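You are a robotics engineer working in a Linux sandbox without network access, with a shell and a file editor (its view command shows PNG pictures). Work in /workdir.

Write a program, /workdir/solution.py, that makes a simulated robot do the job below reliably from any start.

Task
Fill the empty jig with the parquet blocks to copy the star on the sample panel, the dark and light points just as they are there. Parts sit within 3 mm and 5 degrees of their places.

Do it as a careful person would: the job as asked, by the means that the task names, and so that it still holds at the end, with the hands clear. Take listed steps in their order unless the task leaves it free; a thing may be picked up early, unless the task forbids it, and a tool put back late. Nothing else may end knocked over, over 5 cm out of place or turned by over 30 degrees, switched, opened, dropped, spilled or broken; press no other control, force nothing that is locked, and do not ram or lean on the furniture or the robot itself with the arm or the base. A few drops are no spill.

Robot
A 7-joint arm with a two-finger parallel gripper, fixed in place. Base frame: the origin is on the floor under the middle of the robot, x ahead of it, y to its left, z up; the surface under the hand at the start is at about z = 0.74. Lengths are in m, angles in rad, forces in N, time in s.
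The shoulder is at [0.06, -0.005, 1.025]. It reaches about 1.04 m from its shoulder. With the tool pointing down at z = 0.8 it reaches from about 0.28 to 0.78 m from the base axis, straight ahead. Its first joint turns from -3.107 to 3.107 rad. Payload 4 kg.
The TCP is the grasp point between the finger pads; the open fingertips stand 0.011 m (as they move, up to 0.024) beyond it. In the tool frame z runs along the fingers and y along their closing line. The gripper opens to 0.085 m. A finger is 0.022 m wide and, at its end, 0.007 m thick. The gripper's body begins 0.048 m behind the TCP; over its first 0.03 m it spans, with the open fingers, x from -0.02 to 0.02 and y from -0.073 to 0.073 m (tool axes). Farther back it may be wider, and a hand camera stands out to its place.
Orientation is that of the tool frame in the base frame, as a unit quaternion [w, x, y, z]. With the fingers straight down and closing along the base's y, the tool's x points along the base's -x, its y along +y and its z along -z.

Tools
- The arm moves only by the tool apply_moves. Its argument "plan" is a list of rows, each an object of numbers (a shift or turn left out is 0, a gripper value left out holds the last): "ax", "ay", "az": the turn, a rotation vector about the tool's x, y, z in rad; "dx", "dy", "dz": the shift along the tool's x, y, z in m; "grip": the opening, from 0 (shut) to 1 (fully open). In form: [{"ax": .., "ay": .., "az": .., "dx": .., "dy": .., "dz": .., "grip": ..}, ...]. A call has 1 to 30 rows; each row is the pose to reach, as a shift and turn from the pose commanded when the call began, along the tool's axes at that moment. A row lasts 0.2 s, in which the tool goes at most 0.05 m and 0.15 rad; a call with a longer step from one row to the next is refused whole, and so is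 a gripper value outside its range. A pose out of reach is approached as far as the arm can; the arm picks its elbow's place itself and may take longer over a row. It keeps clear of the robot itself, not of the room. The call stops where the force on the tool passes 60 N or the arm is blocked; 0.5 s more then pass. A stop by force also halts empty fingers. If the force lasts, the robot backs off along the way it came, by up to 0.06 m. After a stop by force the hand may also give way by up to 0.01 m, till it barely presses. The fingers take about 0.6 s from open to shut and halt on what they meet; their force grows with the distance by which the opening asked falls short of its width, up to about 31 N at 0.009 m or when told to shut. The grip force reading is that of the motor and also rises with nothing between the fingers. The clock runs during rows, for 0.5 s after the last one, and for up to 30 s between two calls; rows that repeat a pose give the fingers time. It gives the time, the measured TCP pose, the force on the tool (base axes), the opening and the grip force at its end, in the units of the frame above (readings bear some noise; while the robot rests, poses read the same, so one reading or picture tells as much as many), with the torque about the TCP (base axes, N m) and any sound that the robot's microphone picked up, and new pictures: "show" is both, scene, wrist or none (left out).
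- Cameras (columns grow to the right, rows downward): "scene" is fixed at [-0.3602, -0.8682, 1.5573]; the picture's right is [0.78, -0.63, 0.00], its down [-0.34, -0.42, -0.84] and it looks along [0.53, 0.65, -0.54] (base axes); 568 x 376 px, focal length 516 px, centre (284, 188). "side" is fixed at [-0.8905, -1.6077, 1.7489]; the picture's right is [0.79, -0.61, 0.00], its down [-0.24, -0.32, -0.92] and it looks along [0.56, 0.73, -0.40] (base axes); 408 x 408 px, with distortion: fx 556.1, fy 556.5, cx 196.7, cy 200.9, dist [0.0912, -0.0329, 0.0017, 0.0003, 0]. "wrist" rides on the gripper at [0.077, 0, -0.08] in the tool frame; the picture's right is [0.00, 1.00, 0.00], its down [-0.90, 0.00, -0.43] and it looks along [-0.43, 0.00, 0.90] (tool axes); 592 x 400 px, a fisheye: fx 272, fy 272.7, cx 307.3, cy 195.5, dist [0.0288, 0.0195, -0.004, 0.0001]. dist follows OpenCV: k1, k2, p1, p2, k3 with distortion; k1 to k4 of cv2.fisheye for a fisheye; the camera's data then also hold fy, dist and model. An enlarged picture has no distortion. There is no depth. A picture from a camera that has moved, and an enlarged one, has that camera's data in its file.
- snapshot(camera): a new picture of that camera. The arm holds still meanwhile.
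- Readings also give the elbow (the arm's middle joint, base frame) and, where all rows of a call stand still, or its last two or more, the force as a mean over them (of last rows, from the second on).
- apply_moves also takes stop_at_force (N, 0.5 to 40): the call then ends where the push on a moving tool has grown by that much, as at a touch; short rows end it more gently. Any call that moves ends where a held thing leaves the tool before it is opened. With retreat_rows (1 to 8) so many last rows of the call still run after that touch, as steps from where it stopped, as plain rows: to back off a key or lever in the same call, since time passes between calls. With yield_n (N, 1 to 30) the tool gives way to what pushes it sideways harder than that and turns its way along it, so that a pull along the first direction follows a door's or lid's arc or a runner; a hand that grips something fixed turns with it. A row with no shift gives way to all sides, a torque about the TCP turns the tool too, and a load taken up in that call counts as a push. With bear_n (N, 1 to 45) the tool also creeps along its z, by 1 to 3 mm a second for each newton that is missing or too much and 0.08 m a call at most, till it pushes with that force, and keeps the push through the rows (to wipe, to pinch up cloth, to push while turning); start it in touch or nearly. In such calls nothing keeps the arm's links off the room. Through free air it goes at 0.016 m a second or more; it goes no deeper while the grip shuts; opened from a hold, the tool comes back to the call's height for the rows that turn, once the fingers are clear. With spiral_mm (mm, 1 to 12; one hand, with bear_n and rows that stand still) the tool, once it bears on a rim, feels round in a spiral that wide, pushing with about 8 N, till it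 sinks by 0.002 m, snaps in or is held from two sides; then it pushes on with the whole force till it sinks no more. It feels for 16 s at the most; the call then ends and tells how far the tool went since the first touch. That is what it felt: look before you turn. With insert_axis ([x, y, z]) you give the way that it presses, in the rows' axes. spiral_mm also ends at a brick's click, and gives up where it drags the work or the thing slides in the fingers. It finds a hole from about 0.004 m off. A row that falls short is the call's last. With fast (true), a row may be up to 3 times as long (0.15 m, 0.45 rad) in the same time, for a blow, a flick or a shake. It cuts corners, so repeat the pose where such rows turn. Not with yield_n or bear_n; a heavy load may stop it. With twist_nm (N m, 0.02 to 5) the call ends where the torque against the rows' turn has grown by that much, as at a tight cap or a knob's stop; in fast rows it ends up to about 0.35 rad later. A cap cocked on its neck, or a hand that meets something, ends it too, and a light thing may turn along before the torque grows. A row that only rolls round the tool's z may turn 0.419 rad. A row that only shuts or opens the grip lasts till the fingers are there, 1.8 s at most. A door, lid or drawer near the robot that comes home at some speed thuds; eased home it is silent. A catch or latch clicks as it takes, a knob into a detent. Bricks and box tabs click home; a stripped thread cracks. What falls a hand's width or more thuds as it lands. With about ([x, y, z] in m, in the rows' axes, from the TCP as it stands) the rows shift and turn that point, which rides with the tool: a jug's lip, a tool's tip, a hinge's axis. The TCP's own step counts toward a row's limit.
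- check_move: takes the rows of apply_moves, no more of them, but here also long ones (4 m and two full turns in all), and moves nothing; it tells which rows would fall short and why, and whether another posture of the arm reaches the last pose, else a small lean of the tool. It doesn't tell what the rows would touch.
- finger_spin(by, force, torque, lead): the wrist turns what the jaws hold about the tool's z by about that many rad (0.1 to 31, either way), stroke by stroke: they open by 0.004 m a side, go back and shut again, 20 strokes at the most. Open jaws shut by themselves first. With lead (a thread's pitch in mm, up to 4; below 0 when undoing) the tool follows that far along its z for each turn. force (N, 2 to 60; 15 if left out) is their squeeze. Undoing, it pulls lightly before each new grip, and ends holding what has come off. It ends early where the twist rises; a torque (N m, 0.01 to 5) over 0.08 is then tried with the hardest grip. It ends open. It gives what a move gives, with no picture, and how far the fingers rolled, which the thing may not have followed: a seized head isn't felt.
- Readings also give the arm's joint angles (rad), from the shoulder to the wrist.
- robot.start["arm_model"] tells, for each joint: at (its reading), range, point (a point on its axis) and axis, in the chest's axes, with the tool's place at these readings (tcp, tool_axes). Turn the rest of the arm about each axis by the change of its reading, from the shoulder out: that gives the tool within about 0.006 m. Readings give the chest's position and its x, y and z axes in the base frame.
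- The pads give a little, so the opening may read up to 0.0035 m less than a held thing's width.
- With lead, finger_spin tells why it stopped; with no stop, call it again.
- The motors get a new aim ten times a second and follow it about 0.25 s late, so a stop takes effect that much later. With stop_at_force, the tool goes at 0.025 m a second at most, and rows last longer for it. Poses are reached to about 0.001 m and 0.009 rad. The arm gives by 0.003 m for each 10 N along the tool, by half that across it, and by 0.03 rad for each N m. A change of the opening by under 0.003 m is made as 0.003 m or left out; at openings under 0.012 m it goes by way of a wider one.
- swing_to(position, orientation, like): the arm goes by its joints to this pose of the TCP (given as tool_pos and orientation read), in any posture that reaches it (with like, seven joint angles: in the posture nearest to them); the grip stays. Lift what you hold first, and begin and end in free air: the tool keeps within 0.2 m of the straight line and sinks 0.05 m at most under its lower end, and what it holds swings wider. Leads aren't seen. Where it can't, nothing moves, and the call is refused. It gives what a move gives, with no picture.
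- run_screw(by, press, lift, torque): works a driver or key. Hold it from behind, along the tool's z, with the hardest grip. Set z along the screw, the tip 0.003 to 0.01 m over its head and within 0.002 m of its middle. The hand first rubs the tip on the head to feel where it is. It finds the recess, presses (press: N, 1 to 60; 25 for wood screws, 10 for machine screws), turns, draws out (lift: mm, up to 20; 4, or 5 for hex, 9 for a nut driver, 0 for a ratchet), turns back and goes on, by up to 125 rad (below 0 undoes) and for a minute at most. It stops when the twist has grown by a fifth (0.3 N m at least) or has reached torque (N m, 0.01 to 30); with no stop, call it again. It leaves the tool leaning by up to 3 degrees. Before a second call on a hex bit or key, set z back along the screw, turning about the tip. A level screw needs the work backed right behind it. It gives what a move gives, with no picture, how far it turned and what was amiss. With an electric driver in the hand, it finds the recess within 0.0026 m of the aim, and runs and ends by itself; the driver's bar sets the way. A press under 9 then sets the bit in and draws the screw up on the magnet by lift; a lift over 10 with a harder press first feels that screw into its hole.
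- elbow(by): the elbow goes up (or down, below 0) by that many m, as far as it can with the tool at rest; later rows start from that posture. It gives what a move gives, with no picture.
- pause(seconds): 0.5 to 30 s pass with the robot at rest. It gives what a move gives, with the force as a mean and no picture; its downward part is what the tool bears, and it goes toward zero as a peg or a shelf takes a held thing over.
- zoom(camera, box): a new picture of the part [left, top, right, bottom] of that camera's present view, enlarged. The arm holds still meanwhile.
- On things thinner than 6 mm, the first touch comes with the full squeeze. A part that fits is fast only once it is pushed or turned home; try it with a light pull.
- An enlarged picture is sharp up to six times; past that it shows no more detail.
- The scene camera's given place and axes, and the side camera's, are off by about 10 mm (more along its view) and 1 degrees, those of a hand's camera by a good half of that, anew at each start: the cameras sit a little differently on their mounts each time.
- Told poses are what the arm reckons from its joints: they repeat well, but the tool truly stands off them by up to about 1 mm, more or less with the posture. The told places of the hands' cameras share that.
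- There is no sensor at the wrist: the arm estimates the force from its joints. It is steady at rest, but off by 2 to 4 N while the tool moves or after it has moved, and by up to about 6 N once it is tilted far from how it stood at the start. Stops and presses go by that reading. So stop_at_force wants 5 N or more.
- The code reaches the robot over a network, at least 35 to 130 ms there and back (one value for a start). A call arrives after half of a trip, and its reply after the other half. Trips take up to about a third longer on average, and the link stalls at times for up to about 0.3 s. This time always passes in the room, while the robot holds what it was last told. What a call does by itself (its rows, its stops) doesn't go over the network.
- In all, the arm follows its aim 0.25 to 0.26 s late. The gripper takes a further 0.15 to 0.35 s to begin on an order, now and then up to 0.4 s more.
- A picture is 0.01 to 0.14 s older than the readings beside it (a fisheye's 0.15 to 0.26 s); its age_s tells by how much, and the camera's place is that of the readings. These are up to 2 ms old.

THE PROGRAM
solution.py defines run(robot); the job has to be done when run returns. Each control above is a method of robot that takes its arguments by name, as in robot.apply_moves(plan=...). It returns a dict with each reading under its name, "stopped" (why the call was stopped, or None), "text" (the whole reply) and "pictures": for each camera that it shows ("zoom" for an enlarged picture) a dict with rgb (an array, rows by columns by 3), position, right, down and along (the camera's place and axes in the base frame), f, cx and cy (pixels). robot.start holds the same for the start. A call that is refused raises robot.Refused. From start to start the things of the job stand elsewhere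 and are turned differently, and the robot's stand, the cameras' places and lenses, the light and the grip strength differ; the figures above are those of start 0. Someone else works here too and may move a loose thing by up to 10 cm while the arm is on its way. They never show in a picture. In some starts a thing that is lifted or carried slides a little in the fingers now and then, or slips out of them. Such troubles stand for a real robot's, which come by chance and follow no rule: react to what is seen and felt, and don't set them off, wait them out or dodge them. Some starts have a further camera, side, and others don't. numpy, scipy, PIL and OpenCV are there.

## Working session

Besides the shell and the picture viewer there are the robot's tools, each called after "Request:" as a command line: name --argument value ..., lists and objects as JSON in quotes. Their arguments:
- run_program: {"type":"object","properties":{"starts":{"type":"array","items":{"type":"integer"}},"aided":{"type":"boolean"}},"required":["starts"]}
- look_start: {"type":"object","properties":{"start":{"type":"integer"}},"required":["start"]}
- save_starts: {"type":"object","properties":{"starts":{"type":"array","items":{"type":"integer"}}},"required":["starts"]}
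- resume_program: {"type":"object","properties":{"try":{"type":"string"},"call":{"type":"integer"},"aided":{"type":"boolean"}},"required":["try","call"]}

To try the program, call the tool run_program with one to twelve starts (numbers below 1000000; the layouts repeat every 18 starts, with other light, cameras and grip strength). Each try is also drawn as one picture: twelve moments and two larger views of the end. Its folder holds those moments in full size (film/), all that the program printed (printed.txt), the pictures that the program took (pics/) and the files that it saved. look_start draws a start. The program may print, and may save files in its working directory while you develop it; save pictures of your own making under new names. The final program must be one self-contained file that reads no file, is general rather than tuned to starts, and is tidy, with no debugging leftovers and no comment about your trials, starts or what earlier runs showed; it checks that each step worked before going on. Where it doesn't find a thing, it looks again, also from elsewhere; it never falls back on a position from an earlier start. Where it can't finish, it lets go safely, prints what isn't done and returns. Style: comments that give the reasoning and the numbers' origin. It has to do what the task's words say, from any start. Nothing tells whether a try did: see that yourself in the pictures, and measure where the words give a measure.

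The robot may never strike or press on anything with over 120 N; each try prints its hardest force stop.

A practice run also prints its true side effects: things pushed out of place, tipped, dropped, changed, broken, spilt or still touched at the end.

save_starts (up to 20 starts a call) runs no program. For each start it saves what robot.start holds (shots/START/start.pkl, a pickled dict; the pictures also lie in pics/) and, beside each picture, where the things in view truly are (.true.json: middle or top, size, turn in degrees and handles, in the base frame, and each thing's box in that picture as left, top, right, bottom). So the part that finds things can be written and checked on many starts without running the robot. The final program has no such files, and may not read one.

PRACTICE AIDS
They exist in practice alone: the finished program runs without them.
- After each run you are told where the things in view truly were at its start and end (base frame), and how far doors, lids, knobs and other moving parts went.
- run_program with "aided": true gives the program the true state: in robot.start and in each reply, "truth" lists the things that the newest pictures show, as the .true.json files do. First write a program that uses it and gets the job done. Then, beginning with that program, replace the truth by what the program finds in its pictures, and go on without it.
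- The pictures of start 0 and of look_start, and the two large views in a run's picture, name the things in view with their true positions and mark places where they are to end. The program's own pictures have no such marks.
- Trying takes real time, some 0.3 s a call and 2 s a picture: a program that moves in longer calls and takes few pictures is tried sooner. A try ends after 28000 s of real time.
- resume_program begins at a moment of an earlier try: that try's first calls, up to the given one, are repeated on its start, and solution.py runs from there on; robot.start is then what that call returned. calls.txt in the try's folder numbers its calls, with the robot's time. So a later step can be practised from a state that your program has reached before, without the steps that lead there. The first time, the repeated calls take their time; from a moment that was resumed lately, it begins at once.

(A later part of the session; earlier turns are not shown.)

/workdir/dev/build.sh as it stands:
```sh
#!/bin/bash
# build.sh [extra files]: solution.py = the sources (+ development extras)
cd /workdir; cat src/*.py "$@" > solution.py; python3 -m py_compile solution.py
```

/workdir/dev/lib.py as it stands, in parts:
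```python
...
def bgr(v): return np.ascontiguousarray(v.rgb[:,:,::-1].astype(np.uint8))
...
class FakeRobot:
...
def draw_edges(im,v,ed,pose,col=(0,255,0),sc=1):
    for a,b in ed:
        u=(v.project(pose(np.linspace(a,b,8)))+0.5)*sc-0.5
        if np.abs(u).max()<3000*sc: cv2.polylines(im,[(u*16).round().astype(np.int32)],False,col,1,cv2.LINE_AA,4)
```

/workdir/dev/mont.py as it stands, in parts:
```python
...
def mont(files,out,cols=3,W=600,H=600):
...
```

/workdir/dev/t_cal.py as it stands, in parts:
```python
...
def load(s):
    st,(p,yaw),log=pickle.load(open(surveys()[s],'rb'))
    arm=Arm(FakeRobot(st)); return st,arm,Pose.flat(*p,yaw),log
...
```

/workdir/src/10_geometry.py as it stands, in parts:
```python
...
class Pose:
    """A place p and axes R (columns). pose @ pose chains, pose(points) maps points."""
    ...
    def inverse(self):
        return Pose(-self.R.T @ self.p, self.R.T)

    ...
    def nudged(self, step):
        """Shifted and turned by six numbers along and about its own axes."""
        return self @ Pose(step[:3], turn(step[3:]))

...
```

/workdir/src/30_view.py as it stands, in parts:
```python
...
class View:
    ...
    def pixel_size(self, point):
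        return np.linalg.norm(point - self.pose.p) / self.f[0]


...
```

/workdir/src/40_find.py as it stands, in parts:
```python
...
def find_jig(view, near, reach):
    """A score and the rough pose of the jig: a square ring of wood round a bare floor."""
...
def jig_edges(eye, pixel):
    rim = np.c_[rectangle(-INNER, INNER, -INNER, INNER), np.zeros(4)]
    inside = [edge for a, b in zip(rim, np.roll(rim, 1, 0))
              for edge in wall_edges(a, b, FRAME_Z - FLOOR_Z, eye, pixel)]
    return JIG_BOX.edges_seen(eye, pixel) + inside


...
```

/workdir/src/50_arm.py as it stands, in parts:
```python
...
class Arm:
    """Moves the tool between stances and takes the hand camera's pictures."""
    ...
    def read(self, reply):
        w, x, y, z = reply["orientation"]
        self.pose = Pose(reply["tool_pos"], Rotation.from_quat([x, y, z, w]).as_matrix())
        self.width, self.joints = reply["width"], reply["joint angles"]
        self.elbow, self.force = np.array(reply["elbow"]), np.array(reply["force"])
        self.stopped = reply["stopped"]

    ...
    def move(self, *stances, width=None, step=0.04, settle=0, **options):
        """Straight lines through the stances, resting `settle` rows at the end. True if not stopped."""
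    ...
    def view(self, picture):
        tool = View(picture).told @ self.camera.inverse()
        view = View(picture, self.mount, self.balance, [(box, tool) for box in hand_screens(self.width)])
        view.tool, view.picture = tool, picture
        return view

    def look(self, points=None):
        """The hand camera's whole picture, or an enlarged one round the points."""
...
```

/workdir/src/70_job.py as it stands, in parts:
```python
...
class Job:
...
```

View /workdir/runs/009_start0/film.png

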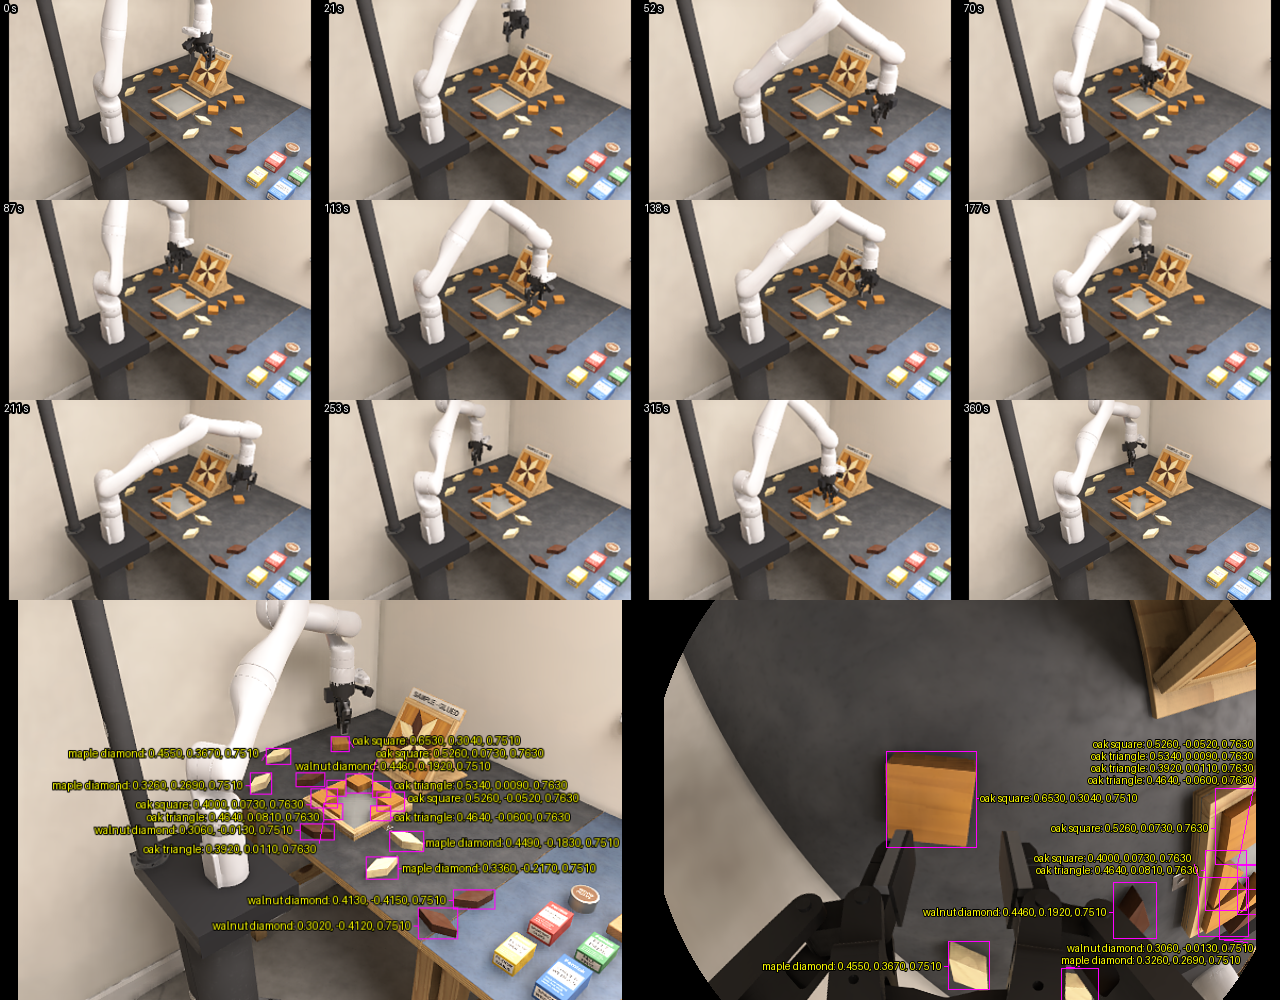

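```bash
cd /workdir && wc -l src/* | tail -9 && cat > dev/st.py <<'EOF'
exec(open('/workdir/dev/lib.py').read())
np.set_printoptions(precision=2,suppress=True,linewidth=200)
def state(run):
    d=pickle.load(open(f'/workdir/runs/{run}/state.pkl','rb'))
    arm=Arm(FakeRobot(d['start'])); arm.mount=Pose(*d['mount']); arm.balance=d['balance']
    return d,arm,Pose(*d['jig'])
def big(v,sc): return cv2.resize(bgr(v),None,fx=sc,fy=sc,interpolation=cv2.INTER_CUBIC)
EOF
cat > /tmp/a.py <<'EOF'
exec(open('dev/st.py').read())
d,arm,jig=state('009_start0')
ims=[]
for n,step in ((22,[-2.67,-0.84,1.24,0.26,0.22,-8.3]),(18,[-0.44,0.67,1.54,2.66,1.1,0.39])):
    v=arm.view(d['pics'][n-1]); im=big(v,1.5); j=jig.nudged(np.array(step)/1e3)
    draw_edges(im,v,jig_edges(j.inverse()(v.pose.p),v.pixel_size(j.p)),j,(0,255,0),1.5); ims.append(im)
for n in (16,23): ims.append(bgr(arm.view(d['pics'][n-1])))
mont(ims,'view/m.png',2,888,600)
EOF
python3 /tmp/a.py
```

```text
   15 src/00_head.py
  171 src/10_geometry.py
  118 src/20_parts.py
  164 src/30_view.py
  240 src/40_find.py
  154 src/50_arm.py
  168 src/60_room.py
  377 src/70_job.py
 1407 total
```

View /workdir/view/m.png

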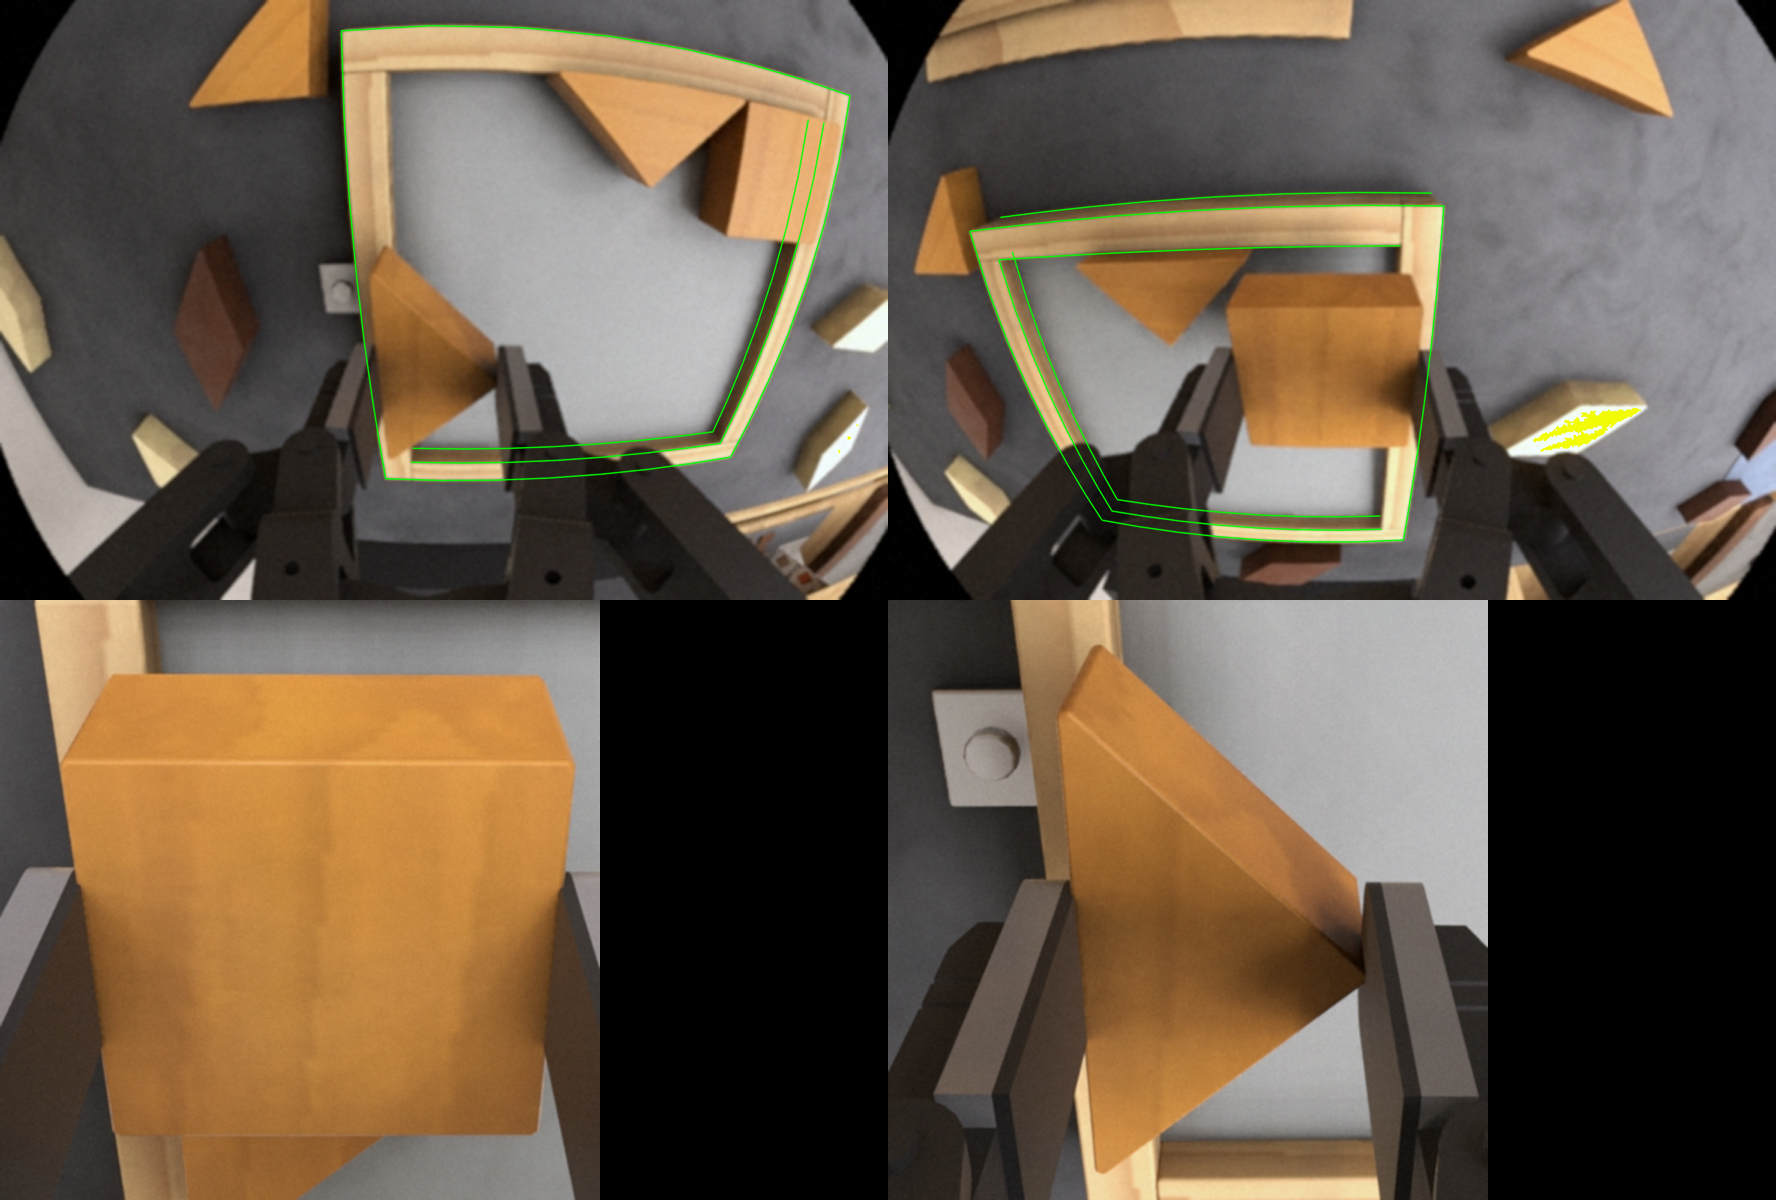

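```bash
cd /workdir && cat > dev/x_exp1.py <<'EOF'
import pickle
def run(robot):
    job=Job(robot); arm=job.arm; jig=job.find_jig(); log=[]
    rnd=np.random.default_rng(1)
    def rec(tag,zoom):
        v=arm.look(jig(np.array([[0.06,0.06,0],[0.115,0.115,0],[0.06,0.115,0],[0.115,0.06,0]]))) if zoom else arm.look()
        log.append((tag,v.picture,(arm.aim.p,arm.aim.R),(arm.pose.p,arm.pose.R),(cmd.p,cmd.R),arm.joints))
    def raw(step,n=2):
        nonlocal cmd
        rows=[dict(zip(("dx","dy","dz","ax","ay","az"),map(float,np.array(step)*min(1,(k+1)/max(1,n-1))))) for k in range(n)]
        arm.read(robot.apply_moves(plan=rows)); cmd=cmd.nudged(np.array(step,float)); arm.aim=cmd
    arm.move(np.r_[jig.p[:2],1.03,-1.57,0,0],settle=1)
    for yaw,n in ((-1.57,10),(0.0,10)):
        arm.move(np.r_[jig((0.06,0.06,0))[:2],0.83,yaw,0,0],settle=2); cmd=arm.aim
        rec('start',False); rec('start',True)
        for k in range(n):
            raw(np.r_[rnd.normal(0,0.0004,2),0,0,0,0]); rec('small',True)
        for dz in (0.012,0.012,0.012,-0.012,-0.012,-0.012):
            raw((0,0,dz,0,0,0),4); rec('vert',True); rec('vert',False)
    pickle.dump((robot.start,(jig.p,jig.yaw),log),open('exp.pkl','wb'))
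EOF
dev/build.sh dev/x_exp1.py
```

```text
(no output)
```

Request:
run_program --starts '[0]'

```text
start 0: the program ran to its end; ended at 50 s after 83 calls; force stops 0; side effects: none; picture: runs/010_start0/film.png
truly, at the start (base frame, m): walnut diamond middle [0.446, 0.192, 0.751], turned 77.0 degrees; maple diamond middle [0.449, -0.183, 0.751], turned -165.0 degrees; walnut diamond middle [0.413, -0.415, 0.751], turned -118.0 degrees; maple diamond middle [0.326, 0.269, 0.751], turned -74.0 degrees; walnut diamond middle [0.306, -0.013, 0.751], turned -153.0 degrees; maple diamond middle [0.336, -0.217, 0.751], turned -96.0 degrees; walnut diamond middle [0.302, -0.412, 0.751], turned 7.0 degrees; maple diamond middle [0.455, 0.367, 0.751], turned 92.0 degrees; oak triangle middle [0.559, 0.138, 0.751], turned 43.0 degrees; oak triangle middle [0.632, -0.158, 0.751], turned 169.0 degrees; oak triangle middle [0.68, 0.203, 0.751], turned -126.0 degrees; oak triangle middle [0.517, -0.342, 0.751], turned -179.0 degrees; oak square middle [0.694, 0.317, 0.751], turned -23.0 degrees; oak square middle [0.549, -0.157, 0.751], turned 41.0 degrees; oak square middle [0.593, 0.352, 0.751], turned -149.0 degrees; oak square middle [0.727, -0.18, 0.751], turned 142.0 degrees
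truly, at the end (base frame, m): walnut diamond middle [0.446, 0.192, 0.751], turned 77.0 degrees; maple diamond middle [0.449, -0.183, 0.751], turned -165.0 degrees; walnut diamond middle [0.413, -0.415, 0.751], turned -118.0 degrees; maple diamond middle [0.326, 0.269, 0.751], turned -74.0 degrees; walnut diamond middle [0.306, -0.013, 0.751], turned -153.0 degrees; maple diamond middle [0.336, -0.217, 0.751], turned -96.0 degrees; walnut diamond middle [0.302, -0.412, 0.751], turned 7.0 degrees; maple diamond middle [0.455, 0.367, 0.751], turned 92.0 degrees; oak triangle middle [0.559, 0.138, 0.751], turned 43.0 degrees; oak triangle middle [0.632, -0.158, 0.751], turned 169.0 degrees; oak triangle middle [0.68, 0.203, 0.751], turned -126.0 degrees; oak triangle middle [0.517, -0.342, 0.751], turned -179.0 degrees; oak square middle [0.694, 0.317, 0.751], turned -23.0 degrees; oak square middle [0.549, -0.157, 0.751], turned 41.0 degrees; oak square middle [0.593, 0.352, 0.751], turned -149.0 degrees; oak square middle [0.727, -0.18, 0.751], turned 142.0 degrees
```

```bash
cd /workdir && wc -l src/*.py && cat src/00_head.py src/10_geometry.py src/20_parts.py
```

```text
   15 src/00_head.py
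  171 src/10_geometry.py
  118 src/20_parts.py
  164 src/30_view.py
  240 src/40_find.py
  154 src/50_arm.py
  168 src/60_room.py
  377 src/70_job.py
 1407 total
import itertools
from collections import namedtuple

import cv2
import numpy as np
from scipy.ndimage import gaussian_filter1d, median_filter
from scipy.optimize import least_squares
from scipy.sparse.csgraph import dijkstra
from scipy.spatial.transform import Rotation


class Trouble(Exception):
    """A step did not work out; the message says which."""


# ---------------------------------------------------------------- geometry

UP = np.array([0.0, 0.0, 1.0])


def turn(vector):
    """Rotation matrix of a rotation vector."""
    return Rotation.from_rotvec(vector).as_matrix()


def turn_vector(matrix):
    return Rotation.from_matrix(matrix).as_rotvec()


def wrap(angle, period=2 * np.pi):
    return (angle + period / 2) % period - period / 2


def heading(angle):
    return np.array([np.cos(angle), np.sin(angle), 0.0])


class Pose:
    """A place p and axes R (columns). pose @ pose chains, pose(points) maps points."""

    def __init__(self, p=(0, 0, 0), R=None):
        self.p = np.array(p, float)
        self.R = np.eye(3) if R is None else np.array(R, float)

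    @staticmethod
    def flat(x, y, z, yaw):
        return Pose((x, y, z), turn(UP * yaw))

    def __matmul__(self, other):
        return Pose(self.p + self.R @ other.p, self.R @ other.R)

    def __call__(self, points):
        return np.asarray(points) @ self.R.T + self.p

    def inverse(self):
        return Pose(-self.R.T @ self.p, self.R.T)

    def shifted(self, by):
        return Pose(self.p + by, self.R)

    def at_height(self, z):
        return Pose((self.p[0], self.p[1], z), self.R)

    def nudged(self, step):
        """Shifted and turned by six numbers along and about its own axes."""
        return self @ Pose(step[:3], turn(step[3:]))

    def step_to(self, other):
        """The six numbers that nudge this pose into the other."""
        relative = self.inverse() @ other
        return np.r_[relative.p, turn_vector(relative.R)]

    @property
    def yaw(self):
        return np.arctan2(self.R[1, 0], self.R[0, 0])

    @property
    def tilt(self):
        """Angle of the z axis from the vertical, whether it points up or down."""
        return np.arccos(min(1.0, abs(self.R[2, 2])))


# A stance is a tool pose as six numbers: x, y, z, the yaw of the camera's side, and the lean
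# of the fingers from straight down as a rotation vector's x and y. The yaw is not wrapped, so
# a straight line between two stances never winds the last joint past its end.
FINGERS_DOWN = np.diag([1.0, -1.0, -1.0])


def stance_axes(stances):
    stances = np.atleast_2d(stances)
    lean = np.c_[stances[:, 4:], np.zeros(len(stances))]
    return turn(lean) @ turn(np.outer(stances[:, 3], UP)) @ FINGERS_DOWN


def pose_of(stance):
    return Pose(stance[:3], stance_axes(stance)[0])


def stance_of(pose, yaw_near):
    axis = np.cross(-UP, pose.R[:, 2])
    lean = axis / np.sinc(pose.tilt / np.pi)
    yaw = Pose(R=turn(-lean) @ pose.R).yaw
    return np.r_[pose.p, yaw_near + wrap(yaw - yaw_near), lean[:2]]


def raised(stance, by):
    return stance + np.r_[0, 0, by, 0, 0, 0]


def at_height(stance, z):
    return raised(stance, z - stance[2])


def between(start, end, shift, angle):
    """Stances from just after start to end, at most `shift` and `angle` apart."""
    way = end - start
    count = int(np.ceil(max(np.linalg.norm(way[:3]) / shift, np.linalg.norm(way[3:]) / angle, 1e-6)))
    return start + np.outer(np.arange(1, count + 1) / count, way)


def rectangle(x0, x1, y0, y1):
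    return np.array([[x0, y0], [x1, y0], [x1, y1], [x0, y1]], float)


class Prism:
    """A convex outline (anticlockwise) drawn out along z from low to high."""

    def __init__(self, outline, low, high):
        self.outline, self.low, self.high = np.array(outline, float), low, high
        count = len(self.outline)
        sides = np.roll(self.outline, -1, 0) - self.outline
        outward = np.c_[sides[:, 1], -sides[:, 0]] / np.linalg.norm(sides, axis=1)[:, None]
        # Faces: the sides, then the top, then the underside.
        self.normals = np.vstack([np.c_[outward, np.zeros(count)], UP, -UP])
        self.offsets = np.r_[(outward * self.outline).sum(1), high, -low]
        self.top = np.c_[self.outline, np.full(count, high)]
        self.foot = np.c_[self.outline, np.full(count, low)]
        self.corners = np.vstack([self.top, self.foot])

    def distance(self, points):
        """How far points lie outside (never overstated; below 0 inside)."""
        gaps = points @ self.normals.T - self.offsets
        side, end = gaps[..., :-2].max(-1), gaps[..., -2:].max(-1)
        return np.hypot(np.maximum(side, 0), np.maximum(end, 0)) + np.minimum(np.maximum(side, end), 0)

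    def hides(self, eye, points, margin=0.0):
        """Which points cannot be seen from the eye, were the prism larger by the margin."""
        room = self.offsets + margin - self.normals @ eye
        rate = (points - eye) @ self.normals.T
        rate = np.where(np.abs(rate) < 1e-12, 1e-12, rate)
        share = room / rate
        enter = np.where(rate < 0, share, 0).max(-1)
        leave = np.where(rate > 0, share, 1).min(-1)
        return enter < np.minimum(leave, 1)

    def edges_seen(self, eye, pixel):
        """The level edges on view from an eye above, as pairs of end points."""
        ends = zip(self.top, np.roll(self.top, -1, 0))
        return [edge for a, b in ends if np.linalg.norm(b - a) > 0.01
                for edge in wall_edges(a, b, self.high - self.low, eye, pixel)]


def wall_edges(a, b, height, eye, pixel):
    """What shows of the top edge a-b and the foot of a wall that faces to the right of it."""
    outward = np.cross(b - a, UP) / np.linalg.norm(b - a)
    sight = eye - (a + b) / 2
    apparent = height * (outward @ sight) / np.linalg.norm(sight) / pixel
    if apparent < 0.3:
        return [(a, b)]
    if apparent < 2.5:  # the two edges would blur into one
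        return []
    return [(a, b), (a - UP * height, b - UP * height)]


def points_along(edges, spacing, trim):
    """Evenly spaced points on edges, with each one's direction and the number of its edge."""
    points, directions, numbers = [], [], []
    for number, (a, b) in enumerate(edges):
        length = np.linalg.norm(b - a)
        steps = np.linspace(trim, length - trim, max(2, int((length - 2 * trim) / spacing) + 1))
        points.append(a + np.outer(steps, (b - a) / length))
        directions.append(np.tile((b - a) / length, (len(steps), 1)))
        numbers.append(np.full(len(steps), number))
    return np.vstack(points), np.vstack(directions), np.concatenate(numbers)


# ---------------------------------------------------------------- the parts and the hand
# Sizes were measured in enlarged hand-camera pictures and with the gripper.

BENCH_Z = 0.740
THICKNESS = 0.022
FLOOR_Z = BENCH_Z + 0.012  # the jig's floor
FRAME_Z = BENCH_Z + 0.022  # the top of its frame
LAID_Z = FLOOR_Z + THICKNESS  # the top of a block in the jig
INNER, OUTER = 0.0896, 0.1046  # half widths of the frame
SIDE = 0.052  # side of the pattern's squares and diamonds
SQUARE, DIAMOND, TRIANGLE = 0.0512, 0.0360, 0.0358  # widths across; a triangle's is its height
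EIGHTH = np.pi / 4


class Shape:
    """A kind of block. Its frame lies in the top face, midway between the fingers that hold it."""

    def __init__(self, outline, period, grips, spare_grips=()):
        self.period = period  # the least turn after which it looks the same
        # A grip is (closing direction, width, centre). Spare ones serve only to fetch a block.
        self.grips, self.spare_grips = list(grips), list(spare_grips)
        corners = []
        for before, at, after in zip(np.roll(outline, 1, 0), outline, np.roll(outline, -1, 0)):
            ways = np.array([(end - at) / np.linalg.norm(end - at) for end in (before, after)])
            if ways[0] @ ways[1] < 0.5:
                corners.append(at)
                continue
            # A sharp corner is rounded off. Its last 17 mm, 14 mm across, can be pinched.
            corners += list(at + 0.0013 * ways)
            inward = ways.sum(0) / np.linalg.norm(ways.sum(0))
            self.spare_grips.append((np.arctan2(inward[0], -inward[1]), 0.014, at + 0.006 * inward))
        self.prism = Prism(corners, -THICKNESS, 0.0)
        self.radius = np.linalg.norm(corners, axis=1).max()


def make_shapes():
    long, short = DIAMOND / 2 / np.sin(EIGHTH / 2), DIAMOND / 2 / np.cos(EIGHTH / 2)
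    half, middle = TRIANGLE / 2, (0.0, 0.0)
    diamond = Shape(np.array([[long, 0], [0, short], [-long, 0], [0, -short]]), np.pi,
                    [(1.5 * EIGHTH, DIAMOND, middle), (2.5 * EIGHTH, DIAMOND, middle)])
    square = Shape(rectangle(-SQUARE / 2, SQUARE / 2, -SQUARE / 2, SQUARE / 2), np.pi / 2,
                   [(0.0, SQUARE, middle), (np.pi / 2, SQUARE, middle)],
                   [(k * np.pi / 2, SQUARE, 0.016 * heading((k + 1) * np.pi / 2)[:2]) for k in range(4)])
    # A triangle has no parallel sides: it is held between its long side and its square
    # corner, or at a pinch between a short side and the sharp corner facing it.
    triangle = Shape(np.array([[half, -TRIANGLE], [half, TRIANGLE], [-half, 0]]), 2 * np.pi,
                     [(0.0, TRIANGLE - 0.0003, middle)],
                     [(side * EIGHTH, 0.0495, (0.002, side * (half - 0.0025))) for side in (1, -1)])
    return {"square": square, "triangle": triangle, "dark": diamond, "light": diamond}


SHAPES = make_shapes()

# The jig, in a frame on the middle of its rim's top.
JIG_BOX = Prism(rectangle(-OUTER, OUTER, -OUTER, OUTER), BENCH_Z - FRAME_Z, 0.0)
JIG_BATTEN = Prism(rectangle(INNER, OUTER, -OUTER, OUTER), BENCH_Z - FRAME_Z, 0.0)
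JIG_BRACKET = Prism(rectangle(OUTER, OUTER + 0.023, -0.012, 0.012), BENCH_Z - FRAME_Z, BENCH_Z - FRAME_Z + 0.006)
QUARTERS = [Pose.flat(0, 0, 0, k * np.pi / 2) for k in range(4)]


def star_places(size, wall):
    """(kind, pose) of the sixteen parts, with the diamonds' middles `size` from the centre."""
    places = [("square", Pose.flat(wall - SQUARE / 2, wall - SQUARE / 2, 0, 0)),
              ("triangle", Pose.flat(wall - TRIANGLE / 2, 0, 0, 0))]
    places += [("dark", Pose.flat(*size * heading(yaw), yaw)) for yaw in (EIGHTH / 2, 3 * EIGHTH / 2)]
    return [(kind, quarter @ pose) for kind, pose in places for quarter in QUARTERS]


PATTERN = star_places(SIDE * np.cos(EIGHTH / 2), SIDE * (1 + np.sqrt(0.5)) - 0.0004)

# The sample, in a frame on the bench under its star with x away from the viewer: the panel
# leans at 60 degrees, and a wedge (side outline drawn across its width) encloses it all.
PANEL = Pose((0, 0, 0.104), turn((0, -np.pi / 3, 0)))
EASEL = Prism([(-0.072, 0), (0.128, 0), (0.098, 0.215), (0.072, 0.230), (-0.072, 0.006)], -0.106, 0.106)
EASEL_FRAME = Pose(R=turn((np.pi / 2, 0, 0)))

FULL_OPEN = 0.085


def fingertip(width):
    """How far the fingertips stand beyond the TCP: they swing on 57.5 mm links."""
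    return np.sqrt(0.0575 ** 2 - (width / 2 - 0.0055) ** 2) - 0.0335


def finger_balls(width):
    """Balls (x, y, z, radius in the tool frame) that fill the two fingers."""
    tip, balls = fingertip(width), []
    for side in (-1, 1):
        balls += [(x, side * (width / 2 + y), tip - 0.002, 0.002)
                  for x in (-0.009, -0.003, 0.003, 0.009) for y in (0.002, 0.005)]
        balls += [(x, side * (width / 2 + 0.007), tip - back, 0.007)
                  for x in (-0.004, 0.004) for back in (0.012, 0.022, 0.032)]
    return np.array(balls)


def body_balls(width):
    """Balls that fill the linkages, the gripper, the wrist and what is mounted on them."""
    tip, balls = fingertip(width), []
    for side in (-1, 1):
        balls += [(0, side * (width / 2 + 0.014), tip - 0.050, 0.020)]
        balls += [(0, side * (width / 4 + 0.034), tip - back, 0.022) for back in (0.07, 0.09)]
    balls += [(0, 0, -0.085, 0.040), (0, 0, -0.12, 0.046), (0, 0, -0.16, 0.046), (0, 0, -0.21, 0.046),
              (0, 0, -0.26, 0.050), (0, 0, -0.31, 0.060)]
    balls += [(0.084, 0, -0.095, 0.027), (-0.048, 0, -0.095, 0.028), (-0.048, 0, -0.125, 0.028)]
    balls += [(0.062, y, -0.152, 0.027) for y in (-0.025, 0, 0.025)]
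    return np.array(balls)


def hand_screens(width):
    """Boxes (tool frame) round what the hand camera sees of the hand."""
    tip, boxes = fingertip(width), [Prism(rectangle(-0.03, 0.03, -0.05, 0.05), -0.12, -0.045)]
    for side in (-1, 1):
        for half, near, far, end in ((0.0125, -0.001, 0.016, tip + 0.0015), (0.021, -0.004, 0.04, tip - 0.034)):
            y = sorted((side * (width / 2 + near), side * (width / 2 + far)))
            boxes.append(Prism(rectangle(-half, half, *y), -0.07, end))
    return boxes
```

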